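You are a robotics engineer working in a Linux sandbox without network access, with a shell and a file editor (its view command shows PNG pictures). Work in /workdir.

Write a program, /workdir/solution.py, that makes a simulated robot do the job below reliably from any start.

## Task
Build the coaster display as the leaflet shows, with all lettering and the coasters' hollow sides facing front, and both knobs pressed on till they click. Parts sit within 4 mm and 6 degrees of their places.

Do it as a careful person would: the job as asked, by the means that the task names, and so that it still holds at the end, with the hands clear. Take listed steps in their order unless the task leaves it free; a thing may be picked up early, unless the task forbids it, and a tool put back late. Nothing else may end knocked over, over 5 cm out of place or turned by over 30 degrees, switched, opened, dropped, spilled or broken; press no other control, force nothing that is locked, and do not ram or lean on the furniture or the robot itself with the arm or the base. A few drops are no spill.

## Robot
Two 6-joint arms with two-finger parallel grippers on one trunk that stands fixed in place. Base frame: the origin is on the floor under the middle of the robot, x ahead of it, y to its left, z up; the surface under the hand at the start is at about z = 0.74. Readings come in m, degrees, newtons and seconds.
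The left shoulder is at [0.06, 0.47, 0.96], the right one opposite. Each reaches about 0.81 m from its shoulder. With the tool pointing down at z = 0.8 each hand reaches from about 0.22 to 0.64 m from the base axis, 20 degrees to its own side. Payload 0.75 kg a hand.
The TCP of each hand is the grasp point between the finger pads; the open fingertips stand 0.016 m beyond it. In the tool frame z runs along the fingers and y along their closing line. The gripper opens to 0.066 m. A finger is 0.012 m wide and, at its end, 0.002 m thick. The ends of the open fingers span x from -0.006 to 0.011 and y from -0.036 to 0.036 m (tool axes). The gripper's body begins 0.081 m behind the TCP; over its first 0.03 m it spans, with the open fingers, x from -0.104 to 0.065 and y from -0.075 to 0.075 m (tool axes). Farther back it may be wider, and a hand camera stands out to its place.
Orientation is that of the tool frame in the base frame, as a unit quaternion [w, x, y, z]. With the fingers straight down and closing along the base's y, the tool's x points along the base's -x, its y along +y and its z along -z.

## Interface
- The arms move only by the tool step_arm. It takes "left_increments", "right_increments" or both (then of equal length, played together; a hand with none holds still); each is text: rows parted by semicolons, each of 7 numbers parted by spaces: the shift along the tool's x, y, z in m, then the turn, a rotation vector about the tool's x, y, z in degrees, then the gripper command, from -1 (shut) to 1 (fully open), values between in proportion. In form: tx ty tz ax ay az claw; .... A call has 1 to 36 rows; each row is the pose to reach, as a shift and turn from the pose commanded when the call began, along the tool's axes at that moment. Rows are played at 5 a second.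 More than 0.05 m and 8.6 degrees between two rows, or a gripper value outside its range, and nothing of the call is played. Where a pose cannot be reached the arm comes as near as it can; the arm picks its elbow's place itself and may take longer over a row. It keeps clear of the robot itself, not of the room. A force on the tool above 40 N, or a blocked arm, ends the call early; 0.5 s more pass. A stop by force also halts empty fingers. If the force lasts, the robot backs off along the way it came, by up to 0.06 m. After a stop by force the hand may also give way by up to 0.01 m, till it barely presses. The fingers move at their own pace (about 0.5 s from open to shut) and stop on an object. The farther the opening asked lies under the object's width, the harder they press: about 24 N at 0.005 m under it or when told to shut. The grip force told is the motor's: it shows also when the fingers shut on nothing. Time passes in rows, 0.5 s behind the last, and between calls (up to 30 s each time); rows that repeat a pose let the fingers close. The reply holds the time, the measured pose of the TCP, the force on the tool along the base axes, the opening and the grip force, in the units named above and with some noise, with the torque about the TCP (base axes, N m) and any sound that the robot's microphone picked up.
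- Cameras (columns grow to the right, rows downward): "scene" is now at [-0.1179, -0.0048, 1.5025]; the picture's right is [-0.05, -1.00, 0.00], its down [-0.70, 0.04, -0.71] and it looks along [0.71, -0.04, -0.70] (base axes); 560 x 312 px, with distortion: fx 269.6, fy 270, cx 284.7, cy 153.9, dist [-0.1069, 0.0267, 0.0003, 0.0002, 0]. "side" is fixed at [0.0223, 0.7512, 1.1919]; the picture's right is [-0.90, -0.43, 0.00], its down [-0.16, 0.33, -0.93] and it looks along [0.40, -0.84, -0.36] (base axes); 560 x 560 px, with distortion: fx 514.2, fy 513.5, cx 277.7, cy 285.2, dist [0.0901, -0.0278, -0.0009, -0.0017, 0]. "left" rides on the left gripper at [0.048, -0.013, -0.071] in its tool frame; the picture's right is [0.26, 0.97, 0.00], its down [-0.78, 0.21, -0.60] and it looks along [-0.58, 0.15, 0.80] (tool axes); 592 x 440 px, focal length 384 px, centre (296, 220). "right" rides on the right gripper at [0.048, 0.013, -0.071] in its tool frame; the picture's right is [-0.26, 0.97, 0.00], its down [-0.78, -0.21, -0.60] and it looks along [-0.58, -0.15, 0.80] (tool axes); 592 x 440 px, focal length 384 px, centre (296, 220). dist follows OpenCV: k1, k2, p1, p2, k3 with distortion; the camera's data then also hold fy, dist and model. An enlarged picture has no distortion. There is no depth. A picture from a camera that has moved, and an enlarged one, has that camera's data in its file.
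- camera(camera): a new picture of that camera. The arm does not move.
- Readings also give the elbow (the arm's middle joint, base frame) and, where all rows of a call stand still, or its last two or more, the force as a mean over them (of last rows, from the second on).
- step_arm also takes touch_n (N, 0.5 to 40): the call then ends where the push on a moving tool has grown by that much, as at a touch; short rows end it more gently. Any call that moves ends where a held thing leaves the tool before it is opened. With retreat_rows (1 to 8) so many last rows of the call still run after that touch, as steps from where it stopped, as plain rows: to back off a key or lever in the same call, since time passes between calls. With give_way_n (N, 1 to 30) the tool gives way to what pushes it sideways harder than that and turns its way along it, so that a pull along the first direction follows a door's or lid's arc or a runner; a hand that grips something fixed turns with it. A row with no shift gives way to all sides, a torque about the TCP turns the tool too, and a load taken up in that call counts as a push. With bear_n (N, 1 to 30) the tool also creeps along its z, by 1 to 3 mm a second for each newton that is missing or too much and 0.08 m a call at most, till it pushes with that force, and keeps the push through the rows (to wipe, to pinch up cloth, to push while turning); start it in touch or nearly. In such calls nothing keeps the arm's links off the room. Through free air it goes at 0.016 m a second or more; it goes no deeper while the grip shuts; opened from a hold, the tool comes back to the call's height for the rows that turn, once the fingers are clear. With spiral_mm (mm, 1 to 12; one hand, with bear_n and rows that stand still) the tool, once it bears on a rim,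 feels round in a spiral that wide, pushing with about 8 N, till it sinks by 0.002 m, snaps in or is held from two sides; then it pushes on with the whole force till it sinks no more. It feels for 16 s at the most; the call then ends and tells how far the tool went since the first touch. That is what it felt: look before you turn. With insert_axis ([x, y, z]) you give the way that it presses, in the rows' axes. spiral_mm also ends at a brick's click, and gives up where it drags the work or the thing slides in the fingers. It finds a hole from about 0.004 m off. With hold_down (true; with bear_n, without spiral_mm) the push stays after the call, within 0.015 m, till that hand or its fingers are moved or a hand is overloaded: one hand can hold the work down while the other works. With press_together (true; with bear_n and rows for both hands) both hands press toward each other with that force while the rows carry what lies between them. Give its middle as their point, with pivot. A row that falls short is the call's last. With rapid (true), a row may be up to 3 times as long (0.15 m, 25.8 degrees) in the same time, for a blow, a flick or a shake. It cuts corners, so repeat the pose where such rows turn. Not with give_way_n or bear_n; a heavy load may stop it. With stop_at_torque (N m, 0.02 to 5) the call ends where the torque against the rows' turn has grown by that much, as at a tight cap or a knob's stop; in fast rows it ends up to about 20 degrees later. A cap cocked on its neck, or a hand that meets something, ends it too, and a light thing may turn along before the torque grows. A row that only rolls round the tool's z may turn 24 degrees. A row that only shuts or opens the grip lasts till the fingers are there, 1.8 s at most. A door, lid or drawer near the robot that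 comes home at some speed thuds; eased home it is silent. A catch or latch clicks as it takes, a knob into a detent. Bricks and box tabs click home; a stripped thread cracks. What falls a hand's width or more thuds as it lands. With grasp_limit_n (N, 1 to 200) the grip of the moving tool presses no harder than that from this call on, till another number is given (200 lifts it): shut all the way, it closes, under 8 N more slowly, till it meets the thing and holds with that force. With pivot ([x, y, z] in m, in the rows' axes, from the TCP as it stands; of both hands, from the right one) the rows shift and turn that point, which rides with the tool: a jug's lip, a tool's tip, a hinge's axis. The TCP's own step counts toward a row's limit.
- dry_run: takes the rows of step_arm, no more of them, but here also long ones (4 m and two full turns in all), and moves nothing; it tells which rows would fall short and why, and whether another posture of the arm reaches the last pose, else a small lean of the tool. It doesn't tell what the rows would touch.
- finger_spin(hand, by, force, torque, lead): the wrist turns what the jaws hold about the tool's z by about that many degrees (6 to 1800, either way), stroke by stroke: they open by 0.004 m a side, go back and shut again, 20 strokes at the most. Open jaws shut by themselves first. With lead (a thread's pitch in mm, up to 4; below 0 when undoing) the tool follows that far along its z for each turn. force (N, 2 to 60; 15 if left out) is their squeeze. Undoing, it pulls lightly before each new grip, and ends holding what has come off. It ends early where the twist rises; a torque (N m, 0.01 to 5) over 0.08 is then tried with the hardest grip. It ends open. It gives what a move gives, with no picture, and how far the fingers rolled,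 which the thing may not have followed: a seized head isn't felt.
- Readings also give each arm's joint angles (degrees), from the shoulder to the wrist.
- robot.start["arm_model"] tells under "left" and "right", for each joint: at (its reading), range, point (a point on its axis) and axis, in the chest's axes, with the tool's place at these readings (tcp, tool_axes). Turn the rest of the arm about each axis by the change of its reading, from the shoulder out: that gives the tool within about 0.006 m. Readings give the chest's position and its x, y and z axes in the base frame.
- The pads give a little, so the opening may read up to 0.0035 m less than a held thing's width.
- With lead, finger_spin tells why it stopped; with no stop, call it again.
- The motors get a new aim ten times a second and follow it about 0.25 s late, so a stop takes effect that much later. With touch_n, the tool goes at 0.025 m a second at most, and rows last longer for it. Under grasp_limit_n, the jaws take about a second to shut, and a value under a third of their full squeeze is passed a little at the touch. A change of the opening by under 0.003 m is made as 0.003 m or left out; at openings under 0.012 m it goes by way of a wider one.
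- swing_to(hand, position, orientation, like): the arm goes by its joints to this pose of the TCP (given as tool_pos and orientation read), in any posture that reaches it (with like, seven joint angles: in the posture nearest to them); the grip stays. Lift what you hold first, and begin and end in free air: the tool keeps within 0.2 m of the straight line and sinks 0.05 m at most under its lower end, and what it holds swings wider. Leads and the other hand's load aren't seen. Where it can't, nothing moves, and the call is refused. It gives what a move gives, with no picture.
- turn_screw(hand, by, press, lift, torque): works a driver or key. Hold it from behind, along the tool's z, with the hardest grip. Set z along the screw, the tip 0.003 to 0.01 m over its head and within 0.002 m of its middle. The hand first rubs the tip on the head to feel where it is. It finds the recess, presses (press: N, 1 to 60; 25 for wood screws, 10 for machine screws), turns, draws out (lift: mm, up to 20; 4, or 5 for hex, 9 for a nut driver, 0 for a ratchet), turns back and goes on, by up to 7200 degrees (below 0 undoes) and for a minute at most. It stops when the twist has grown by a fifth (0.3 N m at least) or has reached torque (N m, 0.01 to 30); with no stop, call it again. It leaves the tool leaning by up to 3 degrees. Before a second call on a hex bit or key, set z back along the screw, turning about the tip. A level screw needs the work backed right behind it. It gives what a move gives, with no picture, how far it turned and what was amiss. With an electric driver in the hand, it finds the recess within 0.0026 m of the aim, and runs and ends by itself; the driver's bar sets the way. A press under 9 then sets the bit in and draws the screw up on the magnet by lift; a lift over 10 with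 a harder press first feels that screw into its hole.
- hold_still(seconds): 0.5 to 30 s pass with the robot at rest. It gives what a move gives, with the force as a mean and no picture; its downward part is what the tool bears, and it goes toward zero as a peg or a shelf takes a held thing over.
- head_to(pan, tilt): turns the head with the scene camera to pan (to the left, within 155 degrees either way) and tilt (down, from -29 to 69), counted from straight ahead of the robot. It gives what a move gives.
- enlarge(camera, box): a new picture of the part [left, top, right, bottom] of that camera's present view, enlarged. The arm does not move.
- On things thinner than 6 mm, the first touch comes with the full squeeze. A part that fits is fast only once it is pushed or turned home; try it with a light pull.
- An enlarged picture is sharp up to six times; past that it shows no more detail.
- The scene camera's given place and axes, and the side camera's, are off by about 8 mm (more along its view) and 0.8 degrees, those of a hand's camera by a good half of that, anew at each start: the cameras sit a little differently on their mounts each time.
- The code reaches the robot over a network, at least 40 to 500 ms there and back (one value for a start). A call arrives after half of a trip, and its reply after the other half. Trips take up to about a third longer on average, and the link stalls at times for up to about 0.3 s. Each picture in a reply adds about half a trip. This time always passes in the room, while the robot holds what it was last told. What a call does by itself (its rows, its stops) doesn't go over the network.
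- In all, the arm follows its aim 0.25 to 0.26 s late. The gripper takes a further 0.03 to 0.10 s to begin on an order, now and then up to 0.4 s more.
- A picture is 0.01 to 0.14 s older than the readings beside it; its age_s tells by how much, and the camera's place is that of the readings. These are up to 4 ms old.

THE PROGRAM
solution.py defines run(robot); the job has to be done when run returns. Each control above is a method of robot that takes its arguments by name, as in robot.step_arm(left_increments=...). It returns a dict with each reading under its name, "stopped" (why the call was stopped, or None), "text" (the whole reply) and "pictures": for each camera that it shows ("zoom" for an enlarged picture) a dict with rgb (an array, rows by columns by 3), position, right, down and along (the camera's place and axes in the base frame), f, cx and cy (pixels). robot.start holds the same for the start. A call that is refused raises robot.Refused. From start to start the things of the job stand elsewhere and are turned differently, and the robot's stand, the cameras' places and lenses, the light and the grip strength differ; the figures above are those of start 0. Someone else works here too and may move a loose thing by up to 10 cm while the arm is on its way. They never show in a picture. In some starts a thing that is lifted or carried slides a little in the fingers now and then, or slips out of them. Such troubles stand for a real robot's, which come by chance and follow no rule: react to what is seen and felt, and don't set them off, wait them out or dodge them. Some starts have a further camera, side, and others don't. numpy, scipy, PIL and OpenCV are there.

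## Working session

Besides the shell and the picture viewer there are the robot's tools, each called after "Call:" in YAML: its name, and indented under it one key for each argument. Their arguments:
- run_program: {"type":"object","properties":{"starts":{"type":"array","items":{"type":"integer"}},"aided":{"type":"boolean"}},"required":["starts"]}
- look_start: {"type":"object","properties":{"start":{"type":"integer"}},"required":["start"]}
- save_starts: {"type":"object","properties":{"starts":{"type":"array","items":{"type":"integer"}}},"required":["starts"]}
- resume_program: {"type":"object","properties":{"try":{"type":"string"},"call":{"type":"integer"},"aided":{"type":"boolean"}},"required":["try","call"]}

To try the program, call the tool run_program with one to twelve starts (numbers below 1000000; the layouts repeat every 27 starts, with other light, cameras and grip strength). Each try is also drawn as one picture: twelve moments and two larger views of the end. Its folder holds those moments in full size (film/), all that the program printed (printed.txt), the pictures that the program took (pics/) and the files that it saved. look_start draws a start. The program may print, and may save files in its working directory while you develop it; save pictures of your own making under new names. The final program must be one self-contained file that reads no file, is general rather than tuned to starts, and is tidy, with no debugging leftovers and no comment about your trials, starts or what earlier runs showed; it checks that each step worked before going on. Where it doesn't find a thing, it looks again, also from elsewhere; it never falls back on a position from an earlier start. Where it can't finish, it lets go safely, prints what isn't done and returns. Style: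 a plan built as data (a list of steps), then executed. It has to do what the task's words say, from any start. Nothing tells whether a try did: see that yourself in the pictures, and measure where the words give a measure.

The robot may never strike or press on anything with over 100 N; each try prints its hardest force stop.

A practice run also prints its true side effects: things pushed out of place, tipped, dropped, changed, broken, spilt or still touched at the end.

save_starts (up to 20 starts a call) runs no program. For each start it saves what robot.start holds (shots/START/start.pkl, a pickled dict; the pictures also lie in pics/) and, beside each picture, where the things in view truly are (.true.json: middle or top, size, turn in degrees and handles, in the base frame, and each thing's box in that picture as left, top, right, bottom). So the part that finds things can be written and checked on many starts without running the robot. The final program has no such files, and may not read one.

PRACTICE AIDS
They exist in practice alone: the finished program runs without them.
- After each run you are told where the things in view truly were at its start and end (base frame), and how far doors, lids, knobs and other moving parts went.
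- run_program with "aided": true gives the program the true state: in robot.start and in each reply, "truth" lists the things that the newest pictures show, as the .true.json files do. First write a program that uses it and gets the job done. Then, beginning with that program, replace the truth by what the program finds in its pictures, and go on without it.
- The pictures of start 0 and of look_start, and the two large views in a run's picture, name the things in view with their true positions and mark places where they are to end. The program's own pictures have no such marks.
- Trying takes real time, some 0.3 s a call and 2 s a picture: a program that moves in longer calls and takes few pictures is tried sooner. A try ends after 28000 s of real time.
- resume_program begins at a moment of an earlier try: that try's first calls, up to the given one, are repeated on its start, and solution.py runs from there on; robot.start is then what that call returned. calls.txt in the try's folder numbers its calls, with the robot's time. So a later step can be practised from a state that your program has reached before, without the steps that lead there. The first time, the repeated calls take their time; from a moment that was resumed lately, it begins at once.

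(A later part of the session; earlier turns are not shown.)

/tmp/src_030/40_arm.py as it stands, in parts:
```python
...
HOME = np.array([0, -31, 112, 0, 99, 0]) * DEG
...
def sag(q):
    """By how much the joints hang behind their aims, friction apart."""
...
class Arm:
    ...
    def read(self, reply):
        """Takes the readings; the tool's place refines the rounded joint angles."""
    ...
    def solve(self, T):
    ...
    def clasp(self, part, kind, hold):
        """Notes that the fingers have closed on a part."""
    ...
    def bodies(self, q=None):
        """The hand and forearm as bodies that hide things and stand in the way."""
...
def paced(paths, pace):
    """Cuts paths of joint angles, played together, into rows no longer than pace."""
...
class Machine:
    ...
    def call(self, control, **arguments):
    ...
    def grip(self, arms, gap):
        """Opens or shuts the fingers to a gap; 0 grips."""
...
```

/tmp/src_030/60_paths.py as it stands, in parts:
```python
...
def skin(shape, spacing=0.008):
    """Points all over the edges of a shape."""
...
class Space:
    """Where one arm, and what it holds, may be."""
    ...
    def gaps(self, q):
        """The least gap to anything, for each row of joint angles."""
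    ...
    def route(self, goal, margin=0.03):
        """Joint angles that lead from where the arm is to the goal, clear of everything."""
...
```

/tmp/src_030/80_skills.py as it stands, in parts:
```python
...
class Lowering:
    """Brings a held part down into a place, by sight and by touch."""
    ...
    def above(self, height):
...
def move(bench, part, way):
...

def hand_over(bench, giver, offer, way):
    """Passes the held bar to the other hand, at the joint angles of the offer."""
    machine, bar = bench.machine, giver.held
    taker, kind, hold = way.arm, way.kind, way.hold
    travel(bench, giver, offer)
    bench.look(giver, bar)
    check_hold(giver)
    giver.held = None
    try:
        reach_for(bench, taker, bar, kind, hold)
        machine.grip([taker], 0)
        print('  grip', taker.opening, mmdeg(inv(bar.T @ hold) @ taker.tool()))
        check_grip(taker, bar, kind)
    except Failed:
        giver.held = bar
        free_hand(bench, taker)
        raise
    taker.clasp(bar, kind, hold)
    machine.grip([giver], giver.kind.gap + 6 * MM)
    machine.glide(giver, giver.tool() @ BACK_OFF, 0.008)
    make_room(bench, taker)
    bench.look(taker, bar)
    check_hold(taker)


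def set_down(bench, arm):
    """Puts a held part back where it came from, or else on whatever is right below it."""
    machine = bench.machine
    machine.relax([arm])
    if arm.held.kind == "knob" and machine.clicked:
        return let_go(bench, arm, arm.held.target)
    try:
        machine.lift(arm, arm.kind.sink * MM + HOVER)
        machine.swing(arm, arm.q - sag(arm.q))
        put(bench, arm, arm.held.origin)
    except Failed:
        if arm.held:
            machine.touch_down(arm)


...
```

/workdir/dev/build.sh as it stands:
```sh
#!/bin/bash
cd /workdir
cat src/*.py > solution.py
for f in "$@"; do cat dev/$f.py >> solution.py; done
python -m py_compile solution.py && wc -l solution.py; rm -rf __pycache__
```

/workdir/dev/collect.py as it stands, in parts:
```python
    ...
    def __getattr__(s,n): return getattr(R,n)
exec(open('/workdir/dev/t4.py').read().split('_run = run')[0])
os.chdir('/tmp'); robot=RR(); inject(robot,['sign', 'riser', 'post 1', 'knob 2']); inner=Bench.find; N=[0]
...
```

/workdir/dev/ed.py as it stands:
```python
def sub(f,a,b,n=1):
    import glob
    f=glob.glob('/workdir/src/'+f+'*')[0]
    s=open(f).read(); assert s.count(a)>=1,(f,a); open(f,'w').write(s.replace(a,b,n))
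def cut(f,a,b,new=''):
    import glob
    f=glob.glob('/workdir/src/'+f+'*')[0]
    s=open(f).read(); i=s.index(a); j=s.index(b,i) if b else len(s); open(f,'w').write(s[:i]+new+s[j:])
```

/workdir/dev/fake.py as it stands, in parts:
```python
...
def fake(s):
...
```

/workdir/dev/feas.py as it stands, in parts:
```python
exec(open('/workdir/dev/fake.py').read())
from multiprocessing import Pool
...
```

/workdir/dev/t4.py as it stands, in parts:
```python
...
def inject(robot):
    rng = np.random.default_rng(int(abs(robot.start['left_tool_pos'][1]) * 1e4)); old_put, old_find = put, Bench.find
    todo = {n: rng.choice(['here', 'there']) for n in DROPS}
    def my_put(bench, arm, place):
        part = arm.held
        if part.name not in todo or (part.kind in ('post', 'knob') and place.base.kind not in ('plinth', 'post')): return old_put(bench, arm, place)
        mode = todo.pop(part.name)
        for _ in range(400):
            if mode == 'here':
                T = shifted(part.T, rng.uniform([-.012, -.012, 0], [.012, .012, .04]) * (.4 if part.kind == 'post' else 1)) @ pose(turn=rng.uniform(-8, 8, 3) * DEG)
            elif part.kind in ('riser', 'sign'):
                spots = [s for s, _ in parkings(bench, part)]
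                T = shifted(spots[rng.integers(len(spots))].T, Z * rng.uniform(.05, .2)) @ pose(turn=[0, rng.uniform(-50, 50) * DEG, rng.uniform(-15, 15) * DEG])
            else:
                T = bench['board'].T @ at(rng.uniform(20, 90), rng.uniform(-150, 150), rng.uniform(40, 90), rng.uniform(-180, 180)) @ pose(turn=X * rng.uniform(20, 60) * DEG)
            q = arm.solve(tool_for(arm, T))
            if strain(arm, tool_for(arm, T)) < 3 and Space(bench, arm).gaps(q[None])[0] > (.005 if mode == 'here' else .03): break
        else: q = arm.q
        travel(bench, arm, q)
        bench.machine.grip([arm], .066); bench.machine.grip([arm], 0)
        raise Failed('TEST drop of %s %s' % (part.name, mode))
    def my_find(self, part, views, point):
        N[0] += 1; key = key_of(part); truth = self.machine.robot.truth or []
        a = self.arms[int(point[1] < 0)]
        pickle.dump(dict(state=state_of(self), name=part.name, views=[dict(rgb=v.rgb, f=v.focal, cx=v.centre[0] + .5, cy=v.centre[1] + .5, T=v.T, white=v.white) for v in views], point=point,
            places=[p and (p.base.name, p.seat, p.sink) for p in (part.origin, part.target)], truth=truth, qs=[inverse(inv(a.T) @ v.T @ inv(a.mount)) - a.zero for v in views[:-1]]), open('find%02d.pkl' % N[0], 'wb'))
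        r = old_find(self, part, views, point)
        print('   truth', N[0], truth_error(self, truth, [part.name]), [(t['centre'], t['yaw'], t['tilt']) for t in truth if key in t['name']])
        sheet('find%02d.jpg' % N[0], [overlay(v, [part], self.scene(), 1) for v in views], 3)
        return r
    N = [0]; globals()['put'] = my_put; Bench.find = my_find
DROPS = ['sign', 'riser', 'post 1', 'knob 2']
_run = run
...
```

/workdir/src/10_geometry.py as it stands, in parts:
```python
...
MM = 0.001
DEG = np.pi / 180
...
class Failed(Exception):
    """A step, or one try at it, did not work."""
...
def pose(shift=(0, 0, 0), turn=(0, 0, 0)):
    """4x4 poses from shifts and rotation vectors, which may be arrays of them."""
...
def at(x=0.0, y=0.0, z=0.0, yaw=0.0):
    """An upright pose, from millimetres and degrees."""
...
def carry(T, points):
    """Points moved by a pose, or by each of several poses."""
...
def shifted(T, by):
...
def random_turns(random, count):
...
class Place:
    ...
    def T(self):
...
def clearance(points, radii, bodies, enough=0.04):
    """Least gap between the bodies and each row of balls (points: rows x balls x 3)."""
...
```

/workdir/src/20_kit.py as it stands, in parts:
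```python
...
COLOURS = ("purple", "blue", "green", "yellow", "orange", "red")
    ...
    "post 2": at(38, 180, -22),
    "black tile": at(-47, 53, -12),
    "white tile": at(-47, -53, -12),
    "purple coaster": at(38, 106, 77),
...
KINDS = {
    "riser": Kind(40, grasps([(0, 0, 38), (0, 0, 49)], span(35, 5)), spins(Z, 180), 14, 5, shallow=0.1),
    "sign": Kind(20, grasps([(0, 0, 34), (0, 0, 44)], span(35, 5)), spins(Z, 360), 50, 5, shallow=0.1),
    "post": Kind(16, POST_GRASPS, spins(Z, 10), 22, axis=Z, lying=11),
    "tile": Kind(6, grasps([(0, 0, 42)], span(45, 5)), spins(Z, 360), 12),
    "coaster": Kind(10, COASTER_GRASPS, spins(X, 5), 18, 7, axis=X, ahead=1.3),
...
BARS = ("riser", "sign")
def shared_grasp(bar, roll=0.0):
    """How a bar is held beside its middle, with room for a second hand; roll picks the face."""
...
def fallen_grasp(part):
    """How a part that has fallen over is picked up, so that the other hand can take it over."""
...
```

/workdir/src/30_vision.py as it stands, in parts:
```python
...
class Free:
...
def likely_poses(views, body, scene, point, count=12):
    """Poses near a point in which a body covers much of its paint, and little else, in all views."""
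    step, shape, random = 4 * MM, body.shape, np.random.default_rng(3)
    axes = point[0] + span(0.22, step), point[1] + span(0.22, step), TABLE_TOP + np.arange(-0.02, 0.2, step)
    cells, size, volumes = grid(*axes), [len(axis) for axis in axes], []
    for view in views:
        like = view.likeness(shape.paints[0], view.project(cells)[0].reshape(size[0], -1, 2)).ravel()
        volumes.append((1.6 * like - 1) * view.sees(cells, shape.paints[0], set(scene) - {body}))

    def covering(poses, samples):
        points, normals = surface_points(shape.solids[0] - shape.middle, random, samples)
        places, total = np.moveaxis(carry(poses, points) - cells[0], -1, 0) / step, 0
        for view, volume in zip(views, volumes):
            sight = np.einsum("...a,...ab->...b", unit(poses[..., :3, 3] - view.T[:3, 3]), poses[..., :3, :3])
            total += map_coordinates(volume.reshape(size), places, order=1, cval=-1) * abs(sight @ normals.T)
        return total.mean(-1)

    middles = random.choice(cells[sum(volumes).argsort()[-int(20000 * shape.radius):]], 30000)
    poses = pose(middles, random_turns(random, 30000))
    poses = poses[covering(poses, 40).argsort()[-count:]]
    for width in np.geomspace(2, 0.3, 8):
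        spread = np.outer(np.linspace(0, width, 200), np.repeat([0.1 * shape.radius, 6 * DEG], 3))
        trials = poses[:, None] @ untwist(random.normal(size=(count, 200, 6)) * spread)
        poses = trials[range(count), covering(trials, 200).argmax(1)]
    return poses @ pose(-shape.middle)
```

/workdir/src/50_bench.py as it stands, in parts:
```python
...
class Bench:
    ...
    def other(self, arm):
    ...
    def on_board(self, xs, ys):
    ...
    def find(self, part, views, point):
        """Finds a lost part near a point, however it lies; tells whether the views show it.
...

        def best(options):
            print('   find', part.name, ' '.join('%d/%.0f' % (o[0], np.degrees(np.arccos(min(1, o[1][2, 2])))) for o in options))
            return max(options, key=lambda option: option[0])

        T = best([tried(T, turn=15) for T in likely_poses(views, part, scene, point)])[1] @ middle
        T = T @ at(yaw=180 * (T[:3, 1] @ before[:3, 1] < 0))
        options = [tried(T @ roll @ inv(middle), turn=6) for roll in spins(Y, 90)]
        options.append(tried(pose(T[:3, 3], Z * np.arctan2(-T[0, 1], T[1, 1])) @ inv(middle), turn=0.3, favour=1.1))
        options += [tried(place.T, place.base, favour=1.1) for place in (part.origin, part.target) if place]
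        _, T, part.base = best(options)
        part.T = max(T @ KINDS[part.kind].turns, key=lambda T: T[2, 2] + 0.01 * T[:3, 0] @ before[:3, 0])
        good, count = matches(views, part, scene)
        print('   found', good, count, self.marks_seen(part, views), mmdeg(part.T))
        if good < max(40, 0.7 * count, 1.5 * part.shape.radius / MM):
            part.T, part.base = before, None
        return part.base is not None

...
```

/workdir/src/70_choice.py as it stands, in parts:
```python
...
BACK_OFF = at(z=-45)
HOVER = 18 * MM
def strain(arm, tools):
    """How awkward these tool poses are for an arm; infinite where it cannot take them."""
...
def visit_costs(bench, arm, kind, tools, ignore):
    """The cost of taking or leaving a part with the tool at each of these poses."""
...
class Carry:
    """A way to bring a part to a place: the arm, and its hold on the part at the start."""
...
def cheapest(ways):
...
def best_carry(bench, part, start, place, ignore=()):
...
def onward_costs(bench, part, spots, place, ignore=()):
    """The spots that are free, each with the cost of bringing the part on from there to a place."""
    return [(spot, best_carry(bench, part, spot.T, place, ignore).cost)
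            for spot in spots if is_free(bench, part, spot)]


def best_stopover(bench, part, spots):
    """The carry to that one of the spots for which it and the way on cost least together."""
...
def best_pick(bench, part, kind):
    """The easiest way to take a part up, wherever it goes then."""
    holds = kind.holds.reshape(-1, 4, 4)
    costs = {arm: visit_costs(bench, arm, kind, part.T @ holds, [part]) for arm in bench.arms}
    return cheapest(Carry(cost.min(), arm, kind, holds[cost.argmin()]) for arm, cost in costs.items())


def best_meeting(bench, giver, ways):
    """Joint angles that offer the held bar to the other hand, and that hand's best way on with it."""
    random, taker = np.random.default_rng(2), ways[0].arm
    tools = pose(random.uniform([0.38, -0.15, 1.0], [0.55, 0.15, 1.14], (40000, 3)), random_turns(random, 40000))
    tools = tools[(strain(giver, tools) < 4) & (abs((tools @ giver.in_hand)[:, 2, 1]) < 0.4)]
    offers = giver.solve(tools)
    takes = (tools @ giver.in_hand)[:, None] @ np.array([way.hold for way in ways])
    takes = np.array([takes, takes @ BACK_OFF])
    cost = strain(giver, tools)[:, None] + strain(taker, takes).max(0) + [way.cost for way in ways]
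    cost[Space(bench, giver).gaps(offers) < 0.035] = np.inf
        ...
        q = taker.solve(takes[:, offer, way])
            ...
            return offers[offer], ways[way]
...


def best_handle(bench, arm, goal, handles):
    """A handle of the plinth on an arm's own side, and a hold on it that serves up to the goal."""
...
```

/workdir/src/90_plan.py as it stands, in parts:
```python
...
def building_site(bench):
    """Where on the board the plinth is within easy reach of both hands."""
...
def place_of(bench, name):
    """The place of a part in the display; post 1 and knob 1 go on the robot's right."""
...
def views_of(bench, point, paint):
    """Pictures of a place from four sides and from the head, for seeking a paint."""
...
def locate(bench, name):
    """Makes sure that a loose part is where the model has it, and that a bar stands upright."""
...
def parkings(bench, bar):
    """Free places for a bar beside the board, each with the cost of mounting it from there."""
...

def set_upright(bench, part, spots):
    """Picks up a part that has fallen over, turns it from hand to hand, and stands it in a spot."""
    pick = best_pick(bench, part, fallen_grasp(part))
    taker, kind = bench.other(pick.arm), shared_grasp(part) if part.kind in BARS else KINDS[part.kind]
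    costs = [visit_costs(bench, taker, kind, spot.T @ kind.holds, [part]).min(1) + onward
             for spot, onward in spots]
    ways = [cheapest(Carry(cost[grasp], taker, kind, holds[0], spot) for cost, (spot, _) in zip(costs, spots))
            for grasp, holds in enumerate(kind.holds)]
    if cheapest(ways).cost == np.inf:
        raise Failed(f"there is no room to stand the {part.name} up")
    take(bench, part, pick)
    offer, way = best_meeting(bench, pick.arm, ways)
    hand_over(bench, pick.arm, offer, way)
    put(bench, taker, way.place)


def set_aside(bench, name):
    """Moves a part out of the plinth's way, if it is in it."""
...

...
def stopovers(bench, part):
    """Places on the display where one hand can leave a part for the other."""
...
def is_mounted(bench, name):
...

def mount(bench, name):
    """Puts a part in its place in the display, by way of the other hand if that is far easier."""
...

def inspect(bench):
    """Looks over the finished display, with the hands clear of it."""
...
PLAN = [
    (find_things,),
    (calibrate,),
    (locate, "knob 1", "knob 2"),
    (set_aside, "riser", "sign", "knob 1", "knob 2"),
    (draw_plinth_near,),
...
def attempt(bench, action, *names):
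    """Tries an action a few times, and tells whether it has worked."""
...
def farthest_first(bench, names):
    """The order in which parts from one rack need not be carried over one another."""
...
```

```bash
cd /workdir; cat > /tmp/e7.py <<'EOF'
exec(open('/workdir/dev/ed.py').read())
cut('90', 'def mount(', 'def inspect(', '''def bring_nearer(bench, part, place):
    """Moves a part to a spot from which it gets to its place far more easily, if there is one."""
    direct = best_carry(bench, part, part.T, place).cost
    if direct > 2.5:
        spots = onward_costs(bench, part, stopovers(bench, part), place)
        detour = best_stopover(bench, part, spots)
        if min(direct, detour.cost) > 9 and part.kind in ("post", "tile") and not part.upright:
            set_upright(bench, part, [(place, 0), *spots])
        elif detour.cost + 1 < direct:
            move(bench, part, detour)


def mount(bench, name):
    """Puts a part in its place in the display."""
    locate(bench, name)
    part, place = bench[name], place_of(bench, name)
    if not is_mounted(bench, name):
        bring_nearer(bench, part, place)
    if not is_mounted(bench, name):
        move(bench, part, best_carry(bench, part, part.T, place))


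''')
cut('90', 'def set_upright(', 'def set_aside(', '''def set_upright(bench, part, spots):
    """Picks up a part that has fallen over, turns it from hand to hand, and stands it in a spot."""
    pick = best_pick(bench, part, fallen_grasp(part))
    ways = ways_on(bench, bench.other(pick.arm), part, spots)
    if not ways:
        raise Failed(f"there is no room to stand the {part.name} up")
    take(bench, part, pick)
    offer, way = best_meeting(bench, pick.arm, ways)
    hand_over(bench, pick.arm, offer, way)
    put(bench, way.arm, way.place)


''')
cut('70', 'def best_meeting(', 'def best_handle(', '''def ways_on(bench, arm, part, spots):
    """Some holds with which an arm can take a part over, each with the best spot to bring it to."""
    kind, ways = shared_grasp(part) if part.kind in BARS else KINDS[part.kind], []
    for holds in kind.holds:
        way = cheapest(Carry(visit_costs(bench, arm, kind, spot.T @ holds, [part]).min() + onward,
                             arm, kind, None, spot) for spot, onward in spots)
        ways += [replace(way, hold=hold) for hold in holds[::6] if way.cost < np.inf]
    return sorted(ways, key=lambda way: way.cost)[:60]


def best_meeting(bench, giver, ways):
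    """Joint angles that offer the held part to the other hand, and that hand's best way on with it."""
    random, taker, options = np.random.default_rng(2), ways[0].arm, []
    tools = pose(random.uniform([0.38, -0.15, 1.0], [0.55, 0.15, 1.14], (40000, 3)), random_turns(random, 40000))
    tools = tools[strain(giver, tools) < 4]
    tools = tools[Space(bench, giver).gaps(giver.solve(tools)) > 0.035]
    slope = abs((tools @ giver.in_hand)[:, 2, 1]) * (giver.held.kind in BARS)
    offer_costs = np.where(slope < 0.4, strain(giver, tools), np.inf)
    for way in ways:
        takes = tools @ giver.in_hand @ np.array([way.hold, way.hold @ BACK_OFF])[:, None]
        cost = offer_costs + strain(taker, takes).max(0) + way.cost
        around = Space(bench, taker, [giver.held], way.kind.gap, alone=True)
        things = around.obstacles
        for best in cost.argsort()[:5]:
            offer, q = giver.solve(tools[best]), taker.solve(takes[:, best])
            around.obstacles = things + giver.bodies(offer)
            if cost[best] < np.inf and around.gaps(q).min() > 10 * MM and abs(q[0] - q[1]).max() < 30 * DEG:
                options.append((cost[best] - 60 * min(around.gaps(q).min(), 0.02), offer, way))
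    if not options:
        raise Failed(f"the hands cannot pass the {giver.held.name} between them")
    print('  meeting', len(options), min(o[0] for o in options))
    return min(options, key=lambda option: option[0])[1:]


''')
sub('80', '''    """Passes the held bar to the other hand, at the joint angles of the offer."""
    machine, bar = bench.machine, giver.held''', '''    """Passes the held part to the other hand, at the joint angles of the offer."""
    machine, part = bench.machine, giver.held''')
s=open('/workdir/src/80_skills.py').read(); i=s.index('def hand_over'); j=s.index('def set_down')
import re
open('/workdir/src/80_skills.py','w').write(s[:i]+re.sub(r'\bbar\b','part',s[i:j])+s[j:])
sub('70', '''    costs = {arm: visit_costs(bench, arm, kind, part.T @ holds, [part]) for arm in bench.arms}
    return cheapest(Carry(cost.min(), arm, kind, holds[cost.argmin()]) for arm, cost in costs.items())
''', '''    costs = {arm: visit_costs(bench, arm, kind, part.T @ holds, [part]) for arm in bench.arms}
    return cheapest(Carry(cost.min(), arm, kind, holds[cost.argmin()]) for arm, cost in costs.items())
''')
EOF
python /tmp/e7.py; cat > dev/lying.py <<'EOF'
exec(open('/workdir/dev/fake.py').read())
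from multiprocessing import Pool
real=print; print=lambda *a:None
def one(seed):
    global take,hand_over,put,move
    rng=np.random.default_rng(seed); b=fake(seed%27); b['plinth'].T=building_site(b).T; out=[]
    b['riser'].T,b['riser'].base=place_of(b,'riser').T,b['plinth']; b['sign'].T=b['board'].T@at(10,-445 if seed%2 else 445,-9,90)
    name={'post':'post %d'%(1+seed%2),'tile':('black tile','white tile')[seed%2],'sign':'sign'}[sys.argv[1]]; p=b[name]
    for n in ('post 1','post 2'):
        if n==name: break
        b[n].T,b[n].base=place_of(b,n).T,b['plinth']
    T0=p.T
    while True:
        p.T=shifted(T0,np.r_[rng.normal(size=2)*.05,0])@at(z={'post':9,'tile':-1,'sign':10}[p.kind],yaw=rng.uniform(0,360) if p.kind!='sign' else rng.uniform(-15,15))@pose(turn=Y*rng.choice([90,-90])*DEG)
        pts=carry(p.T,skin(p.shape))
        if clearance(pts[None],np.zeros(len(pts)),[x for x in b.things.values() if x is not p]+[b.table])[0]>-.003: break
    p.base=b.table; at0=p.T[:2,3].round(2); t0=time.time()
    def take(b,p,w):
        if w.cost==np.inf: raise Failed('no pick')
        out.append('take %s %.1f'%(w.arm.side[0],w.cost)); w.arm.q=w.arm.solve(p.T@w.hold); w.arm.opening=w.kind.width*MM; w.arm.clasp(p,w.kind,w.hold)
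    def hand_over(b,g,offer,w): out.append('over %.1f'%w.cost); g.held=None; g.q=HOME.copy()
    def put(b,arm,place): arm.held=None; arm.q=HOME.copy(); p.T,p.base=place.T,place.base
    try:
        if p.kind=='sign': set_upright(b,p,parkings(b,p))
        else:
            place=place_of(b,name); bring_nearer(b,p,place)
            if not is_mounted(b,name): move(b,p,best_carry(b,p,p.T,place))
    except Failed as e: out.append('!! %s'%e)
    return '%d %s %s %.0fs'%(seed,at0,' '.join(out),time.time()-t0)
with Pool(2) as p:
    for l in p.imap(one,range(int(sys.argv[2]))):
        if 'over' in l or '!!' in l: real(l)
EOF
timeout 280 python dev/lying.py tile 14;  timeout 280 python dev/lying.py post 40
```

```text
0 [0.35 0.18] !! no pick 0s
1 [0.33 0.36] take l 5.5 over 0.0 10s
2 [0.44 0.36] take l 5.5 over 0.1 take r 0.0 10s
3 [0.43 0.18] !! no pick 0s
4 [0.43 0.22] !! no pick 0s
5 [0.24 0.24] !! no pick 0s
6 [0.45 0.48] take l 5.5 over 0.0 take l 0.0 9s
7 [0.19 0.22] !! no pick 0s
8 [0.32 0.23] take l 5.5 over 0.1 take l 0.0 9s
9 [0.27 0.33] take l 12.6 over 0.0 8s
10 [0.47 0.3 ] take l 5.5 over 0.1 take l 0.1 8s
11 [0.29 0.33] take l 5.5 over 0.0 9s
12 [0.35 0.37] take l 5.5 over 0.1 take l 0.0 9s
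13 [0.41 0.13] !! no pick 0s
14 [0.62 0.18] take l 8.0 over 0.1 23s
16 [0.65 0.22] take l 4.4 over 0.3 18s
19 [0.6  0.23] take l 2.0 over 0.7 19s
20 [0.54 0.2 ] take l 1.3 over 0.2 19s
24 [0.66 0.17] take l 12.4 over 0.2 17s
26 [0.52 0.07] take l 6.1 over 0.1 17s
27 [0.58 0.32] take l 0.0 over 0.7 16s
31 [0.64 0.35] take l 0.2 over 1.3 18s
```

```bash
cd /workdir; python - <<'EOF'
exec(open('/workdir/dev/ed.py').read())
sub('70','''    return [(spot, best_carry(bench, part, spot.T, place, ignore).cost)''','''    return [(spot, 1 + best_carry(bench, part, spot.T, place, ignore).cost)''')
sub('90','detour.cost + 1 < direct','detour.cost < direct')
s=open('/workdir/dev/t4.py').read()
i=s.index("        for _ in range(400):"); j=s.index("    def my_find")
s=s[:i]+'''        goal = arm.solve(Lowering(bench, arm, place, 0 * X).above(place.sink + HOVER + 12 * MM))
        way = paced([[arm.q, *Space(bench, arm).route(goal)]], 0.024)[0]
        k = int(min(len(way) - 1, rng.integers(0, 11))); rows = way[:k + 3] - sag(way[:k + 3])
        rows = np.vstack([np.linspace(arm.aim, rows[0], 3)[1:], rows, rows[-1]])
        text = arm.rows(rows).split('; ')
        text = [t if i < k + 2 else t.rsplit(' ', 1)[0] + ' %.3f' % (2 * (arm.kind.width + 12) / 66 - 1) for i, t in enumerate(text)]
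        bench.machine.call('step_arm', **{arm.side + '_increments': '; '.join(text)})
        bench.machine.grip([arm], 0)
        raise Failed('TEST drop of %s %d/%d' % (part.name, k, len(way)))
'''+s[j:]
s=s.replace("todo = {n: rng.choice(['here', 'there']) for n in DROPS}","todo = {n: 1 for n in DROPS(rng)}")
s=s.replace("DROPS = ['sign', 'riser', 'post 1', 'knob 2']","""DROPS = lambda rng: ['post %d' % rng.integers(1, 3), 'black tile', 'white tile', *[c + ' coaster' for c in rng.choice(COLOURS, 2, replace=False)], 'knob 2', 'knob 1']
TRIES = 3
def execute(bench):
    left = []
    for number, (action, *names) in enumerate(PLAN):
        if action is mount and bench[names[0]].kind != "knob": names = farthest_first(bench, names)
        for done in range(max(1, len(names))):
            if not attempt(bench, action, *names[done:done + 1]):
                left.append((action, *names[done:done + 1])); print('Trouble: GAVE UP', names[done:done + 1])
                if len(left) > 2 or action is not mount or 'post' in names[0]: return left
    return left
def hunt(bench, part):
    for point in (part.middle, *bench.on_board([0], (220,))):
        if bench.find(part, views_of(bench, point, part.shape.paints[0]), point): return
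    raise Failed(f"the {part.name} is nowhere to be seen")""")
open('/workdir/dev/t4.py','w').write(s)
EOF
dev/build.sh debug t3 t4; timeout 570 python dev/finds.py 028_ 029_ 030_ 2>&1 | grep "pkl\|=>" | paste - - | cut -c1-190
```

```text
2354 solution.py
028_start107_01.pkl	  => False [ 0.5  -0.59  0.78] tilt 27 {(0.529, -0.564, 0.763, 10.0, 0)} 10 s
028_start107_02.pkl	  => True [0.59 0.03 0.81] tilt 89 {(0.602, 0.048, 0.811, 152.0, 90)} 10 s
028_start107_03.pkl	  => False [ 0.52 -0.56  0.77] tilt 39 {(0.555, -0.58, 0.75, -167.0, 90)} 10 s
028_start107_04.pkl	  => True [0.52 0.09 0.76] tilt 89 {(0.532, 0.107, 0.757, 24.0, 90), (0.613, 0.288, 0.852, -89.0, 0)} 9 s
028_start107_05.pkl	  => True [0.55 0.04 0.76] tilt 88 {(0.376, -0.205, 0.977, 138.0, 0), (0.565, 0.058, 0.762, -7.0, 0)} 10 s
028_start83_01.pkl	  => True [ 0.44 -0.51  0.76] tilt 91 {(0.44, -0.495, 0.76, 4.0, 90)} 9 s
028_start83_02.pkl	  => True [ 0.43 -0.44  0.75] tilt 89 {(0.431, -0.43, 0.75, 4.0, 90)} 9 s
028_start83_03.pkl	  => True [ 0.44 -0.44  0.75] tilt 88 {(0.436, -0.431, 0.75, -2.0, 90)} 9 s
028_start83_04.pkl	  => True [0.47 0.43 0.76] tilt 91 {(0.453, 0.447, 0.76, 180.0, 90)} 10 s
029_start110_01.pkl	  => True [ 0.37 -0.    0.77] tilt 0 {(0.376, 0.001, 0.771, -82.0, 0)} 11 s
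029_start110_02.pkl	  => True [ 0.31 -0.01  0.76] tilt 93 {(0.322, -0.01, 0.759, -89.0, 90)} 9 s
029_start110_03.pkl	  => True [0.62 0.27 0.76] tilt 100 {(0.524, 0.341, 0.852, -89.0, 0), (0.633, 0.272, 0.76, -88.0, 99)} 9 s
029_start122_01.pkl	  => True [ 0.42 -0.06  0.77] tilt 0 {(0.425, -0.051, 0.771, -99.0, 0)} 11 s
029_start134_01.pkl	  => True [ 0.43 -0.14  0.77] tilt 0 {(0.451, -0.13, 0.771, 93.0, 0)} 11 s
029_start134_02.pkl	  => True [ 0.37 -0.06  0.77] tilt 0 {(0.392, -0.055, 0.769, -81.0, 0)} 9 s
029_start134_03.pkl	  => False [ 0.49 -0.11  0.83] tilt 33 {(0.538, 0.181, 0.779, -161.0, 78), (0.613, 0.288, 0.852, -89.0, 0)} 10 s
029_start134_04.pkl	  => False [0.29 0.03 0.91] tilt 69 {(0.538, 0.181, 0.779, -161.0, 78), (0.613, 0.288, 0.852, -89.0, 0)} 10 s
029_start134_05.pkl	  => True [0.52 0.17 0.78] tilt 77 {(0.538, 0.181, 0.779, -161.0, 78), (0.613, 0.288, 0.852, -89.0, 0)} 9 s
029_start134_06.pkl	  => True [0.52 0.06 0.76] tilt 0 {(0.387, -0.207, 0.977, -23.0, 0), (0.534, 0.066, 0.762, -32.0, 0)} 9 s
029_start143_01.pkl	  => True [0.49 0.42 0.76] tilt 0 {(0.486, 0.425, 0.763, -1.0, 0)} 9 s
029_start143_02.pkl	  => True [ 0.36 -0.02  0.77] tilt 0 {(0.354, -0.013, 0.769, -97.0, 0)} 11 s
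029_start143_03.pkl	  => True [0.46 0.22 0.76] tilt 86 {(0.59, 0.328, 0.852, -91.0, 0), (0.453, 0.229, 0.764, -119.0, 86)} 11 s
029_start143_04.pkl	  => True [0.54 0.04 0.76] tilt 92 {(0.413, -0.175, 0.977, -128.0, 0), (0.53, 0.046, 0.762, 140.0, 90)} 11 s
029_start83_01.pkl	  => True [ 0.38 -0.02  0.77] tilt 0 {(0.37, -0.01, 0.771, -96.0, 0)} 12 s
030_start110_01.pkl	  => True [ 0.37 -0.    0.77] tilt 0 {(0.376, 0.002, 0.771, -82.0, 0)} 12 s
030_start110_02.pkl	  => True [ 0.28 -0.01  0.77] tilt 0 {(0.292, -0.007, 0.769, -89.0, 0)} 10 s
030_start110_03.pkl	  => True [0.52 0.27 0.85] tilt 0 {(0.524, 0.341, 0.852, -89.0, 0), (0.525, 0.271, 0.852, -121.0, 0)} 8 s
030_start110_04.pkl	  => True [0.42 0.34 0.76] tilt 0 {(0.42, -0.176, 0.977, -63.0, 0), (0.429, 0.342, 0.762, -94.0, 0)} 8 s
030_start111_01.pkl	  => True [ 0.47 -0.44  0.76] tilt 0 {(0.478, -0.45, 0.763, -5.0, 0)} 11 s
030_start111_02.pkl	  => True [0.34 0.01 0.77] tilt 0 {(0.35, -0.004, 0.769, -88.0, 0)} 10 s
030_start111_03.pkl	  => False [ 0.41 -0.01  0.82] tilt 40 {(0.569, 0.344, 0.852, -89.0, 0), (0.449, -0.031, 0.831, 164.0, 40)} 10 s
030_start111_04.pkl	  => True [0.38 0.31 0.78] tilt 18 {(0.389, 0.298, 0.78, -89.0, 18)} 9 s
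030_start122_01.pkl	  => True [ 0.42 -0.06  0.77] tilt 0 {(0.426, -0.051, 0.771, -99.0, 0)} 11 s
030_start122_02.pkl	  => True [ 0.47 -0.67  0.75] tilt 89 {(0.479, -0.665, 0.75, -178.0, 90)} 12 s
030_start150_01.pkl	  => True [ 0.37 -0.03  0.77] tilt 0 {(0.364, -0.029, 0.771, -96.0, 0)} 11 s
030_start150_02.pkl	  => True [0.41 0.51 0.75] tilt 91 {(0.406, 0.515, 0.75, -165.0, 90)} 10 s
030_start150_03.pkl	  => True [ 0.42 -0.53  0.76] tilt 0 {(0.419, -0.529, 0.76, 1.0, 0)} 10 s
030_start150_04.pkl	  => True [0.52 0.24 0.85] tilt 0 {(0.514, 0.315, 0.852, -89.0, 0), (0.515, 0.244, 0.852, -103.0, 0)} 9 s
030_start150_05.pkl	  => True [0.42 0.29 0.76] tilt 0 {(0.415, -0.184, 0.977, 165.0, 0), (0.41, 0.288, 0.762, -62.0, 0)} 9 s
030_start161_01.pkl	  => True [ 0.46 -0.14  0.77] tilt 0 {(0.471, -0.123, 0.771, 94.0, 0)} 12 s
030_start161_02.pkl	  => True [ 0.38 -0.06  0.77] tilt 0 {(0.386, -0.046, 0.769, -85.0, 0)} 10 s
030_start161_03.pkl	  => True [0.73 0.23 0.75] tilt 94 {(0.612, 0.288, 0.852, -89.0, 0), (0.729, 0.252, 0.751, -42.0, 94)} 9 s
030_start83_01.pkl	  => True [ 0.38 -0.02  0.77] tilt 0 {(0.372, -0.008, 0.771, -96.0, 0)} 10 s
030_start83_02.pkl	  => True [ 0.44 -0.46  0.76] tilt 0 {(0.438, -0.45, 0.76, -1.0, 0)} 10 s
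030_start83_03.pkl	  => True [ 0.64 -0.09  0.75] tilt 90 {(0.524, 0.341, 0.852, -89.0, 0), (0.629, -0.073, 0.748, 168.0, 90)} 9 s
```

```bash
cd /workdir; python dev/finds.py 028_start107_01 028_start107_03 030_start111_03 028_start107_05 2>&1 | cut -c1-150; grep -A2 "find post" runs/030_start111/log.txt | cut -c1-200
```

```text
028_start107_01.pkl
   find riser 120/93 167/87 215/3 200/2 118/92 214/3 161/86 169/87 200/2 214/3 171/178 161/86
   find riser 214/3 168/87 161/177 118/92 228/0 -47/0
   found 240.10667 251 0.9981956291950849 [ 507.67 -579.46  740.65   -0.11    0.35  -80.8 ]
  => False [ 0.5  -0.59  0.78] tilt 27 {(0.529, -0.564, 0.763, 10.0, 0)} 9 s
028_start107_03.pkl
   find sign 95/130 94/179 113/92 61/15 89/92 113/92 89/88 101/37 89/88 103/143 98/1 89/88
   find sign 89/92 96/180 115/88 80/0 88/0 -21/0
   found 177.52158 196 0.0 [ 536.32 -615.17  750.68  -59.02  -73.45  -60.77]
  => False [ 0.52 -0.56  0.77] tilt 39 {(0.555, -0.58, 0.75, -167.0, 90)} 9 s
028_start107_05.pkl
   find knob 2 31/103 31/101 39/87 37/10 38/20 35/12 29/95 29/85 41/89 36/13 40/79 38/80
   find knob 2 40/88 30/25 28/89 26/152 38/0 -5/1
   found 60.078274 63 0.0 [ 557.85   34.58  762.82   48.75  -96.06 -103.75]
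  => True [0.55 0.04 0.76] tilt 88 {(0.376, -0.205, 0.977, 138.0, 0), (0.565, 0.058, 0.762, -7.0, 0)} 8 s
030_start111_03.pkl
   find post 1 -40/98 -19/80 -28/88 -38/109 -71/101 -28/97 -3/91 -16/75 -61/107 -12/68 -61/109 -38/101
   find post 1 2/91 -15/34 1/88 -6/139 -31/0 -58/1
   found 52.060432 172 0.0 [211.45  33.29 760.77 -91.36  -0.39   1.88]
  => False [ 0.41 -0.01  0.82] tilt 40 {(0.569, 0.344, 0.852, -89.0, 0), (0.449, -0.031, 0.831, 164.0, 40)} 9 s
   find post 1 101/140 -14/76 189/40 -3/65 -1/90 192/40 -35/90 48/137 -38/98 192/40 76/140 194/40 -25/5 -51/91 -26/171 7/100 -60/1
   found 281.70035 290 0.0 [502.    -6.97 752.95  37.39 -23.77 -85.58]
   truth 3 no board [([0.569, 0.344, 0.852], -89.0, 0), ([0.449, -0.031, 0.831], 164.0, 40)]
```

View /workdir/dev/a.png

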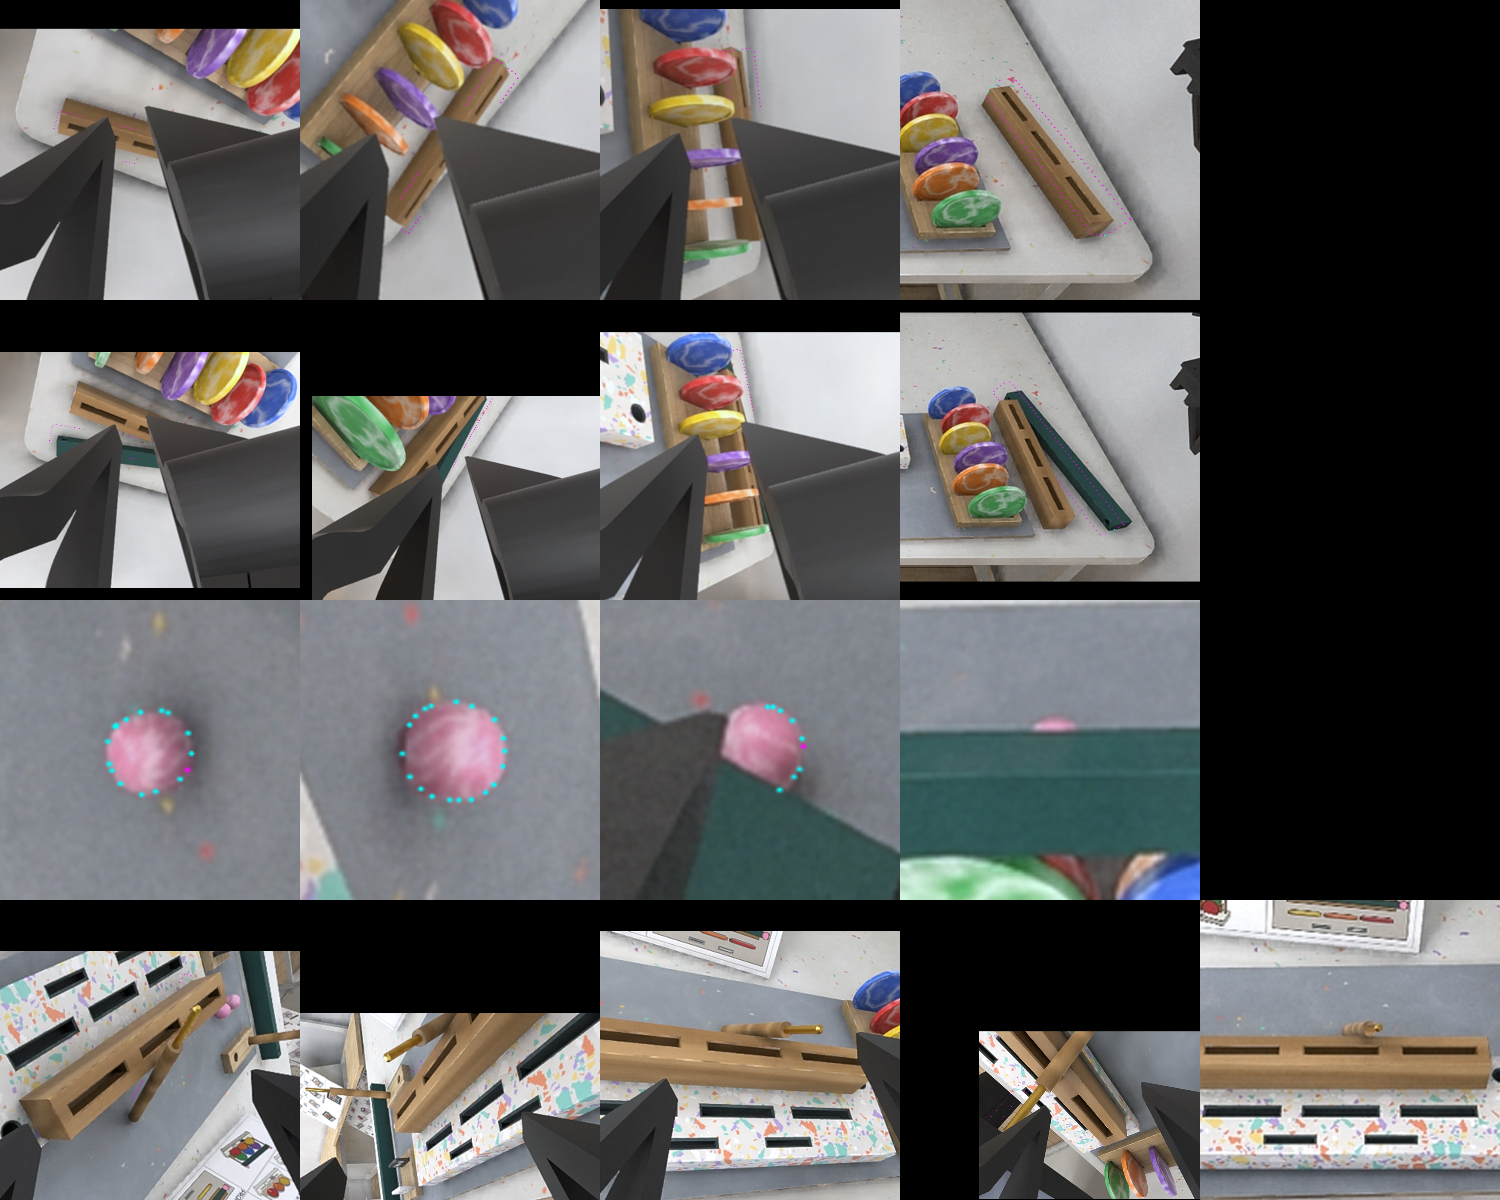

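```bash
cd /workdir; python - <<'EOF'
exec(open('/workdir/dev/ed.py').read())
sub('30','return total.mean(-1)','return np.maximum(total, -0.2).mean(-1)')
sub('30','''-int(20000 * shape.radius):]], 30000)
    poses = pose(middles, random_turns(random, 30000))''','''-int(20000 * shape.radius):]], 60000)
    poses = pose(middles, random_turns(random, 60000))''')
sub('30','covering(poses, 40)','covering(poses, 30)')
sub('50','1.5 * part.shape.radius / MM','part.shape.radius / MM')
sub('50','turn=0.3, favour=1.1))','turn=0.3, favour=1.15))')
EOF
python dev/finds.py 028_start107_0[134] 030_start111_0[34] 029_start134_05 029_start110_0[23] 029_start143_03 030_start161_03 030_start83_03 2>&1 | cut -c1-150 | grep -v found
```

```text
028_start107_01.pkl
   find riser 129/93 161/86 118/92 169/87 214/3 200/2 162/177 131/93 131/93 161/177 161/177 162/177
   find riser 214/3 169/87 161/177 118/92 236/0 -47/0
  => True [ 0.51 -0.58  0.76] tilt 0 {(0.529, -0.564, 0.763, 10.0, 0)} 9 s
028_start107_03.pkl
   find sign 78/130 85/143 79/0 75/88 89/92 80/131 64/165 113/92 78/130 64/165 89/92 89/88
   find sign 89/92 96/180 115/88 80/0 93/0 -21/0
  => False [ 0.52 -0.56  0.77] tilt 39 {(0.555, -0.58, 0.75, -167.0, 90)} 10 s
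028_start107_04.pkl
   find post 1 104/91 151/89 158/89 152/89 149/89 99/91 161/89 158/89 160/90 157/90 147/89 108/91
   find post 1 157/89 -38/140 71/90 -43/38 -7/0 -32/1
  => True [0.52 0.09 0.76] tilt 89 {(0.532, 0.107, 0.757, 24.0, 90), (0.613, 0.288, 0.852, -89.0, 0)} 8 s
029_start110_02.pkl
   find sign 365/19 487/55 699/87 868/93 699/87 299/86 697/93 597/93 573/54 867/87 572/87 480/87
   find sign 868/93 82/177 699/87 108/7 170/0 -122/0
  => True [ 0.31 -0.01  0.76] tilt 93 {(0.322, -0.01, 0.759, -89.0, 90)} 9 s
029_start110_03.pkl
   find post 1 210/80 214/80 215/80 214/80 216/80 251/100 216/80 202/80 211/80 212/81 249/100 217/80
   find post 1 250/100 -148/116 150/80 -166/62 -38/0 -157/2
  => True [0.62 0.27 0.76] tilt 100 {(0.524, 0.341, 0.852, -89.0, 0), (0.633, 0.272, 0.76, -88.0, 99)} 9 s
029_start134_05.pkl
   find post 1 199/103 346/77 225/103 275/77 354/77 224/103 346/77 226/103 339/77 346/77 194/103 218/103
   find post 1 342/77 -23/45 189/103 -40/140 -52/0 -47/70
  => True [0.52 0.17 0.78] tilt 77 {(0.538, 0.181, 0.779, -161.0, 78), (0.613, 0.288, 0.852, -89.0, 0)} 9 s
029_start143_03.pkl
   find post 1 288/86 227/94 260/86 266/86 287/86 284/86 285/86 278/86 291/86 243/94 231/94 284/86
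   find post 1 292/86 -51/92 195/94 -63/88 -28/0 -100/0
  => True [0.46 0.22 0.76] tilt 86 {(0.59, 0.328, 0.852, -91.0, 0), (0.453, 0.229, 0.764, -119.0, 86)} 10 s
030_start111_03.pkl
   find post 1 -36/94 -53/69 -49/77 -35/103 -33/107 -52/105 -42/108 -16/93 -74/98 -37/113 -5/81 -33/98
   find post 1 -13/77 -41/20 -7/99 -24/159 -33/0 -58/1
  => False [ 0.41 -0.01  0.82] tilt 40 {(0.569, 0.344, 0.852, -89.0, 0), (0.449, -0.031, 0.831, 164.0, 40)} 10 s
030_start111_04.pkl
   find black tile 55/100 39/78 54/72 75/18 34/100 37/83 34/100 29/56 31/99 18/101 31/99 13/132
   find black tile 136/18 6/108 76/162 12/66 41/0 48/2 -2/0
  => True [0.38 0.31 0.78] tilt 18 {(0.389, 0.298, 0.78, -89.0, 18)} 9 s
030_start161_03.pkl
   find post 1 168/86 157/86 240/94 169/86 145/86 160/86 235/94 233/94 160/86 240/94 163/86 159/86
   find post 1 238/94 -89/116 132/85 -81/68 -54/0 -154/1
  => True [0.73 0.23 0.75] tilt 94 {(0.612, 0.288, 0.852, -89.0, 0), (0.729, 0.252, 0.751, -42.0, 94)} 9 s
030_start83_03.pkl
   find post 1 200/90 123/89 184/90 190/90 192/90 198/90 182/90 193/91 182/91 128/90 186/90 189/91
   find post 1 197/91 -27/104 119/84 -29/91 -67/0 -39/0
  => True [ 0.64 -0.09  0.75] tilt 91 {(0.524, 0.341, 0.852, -89.0, 0), (0.629, -0.073, 0.748, 168.0, 90)} 10 s
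```

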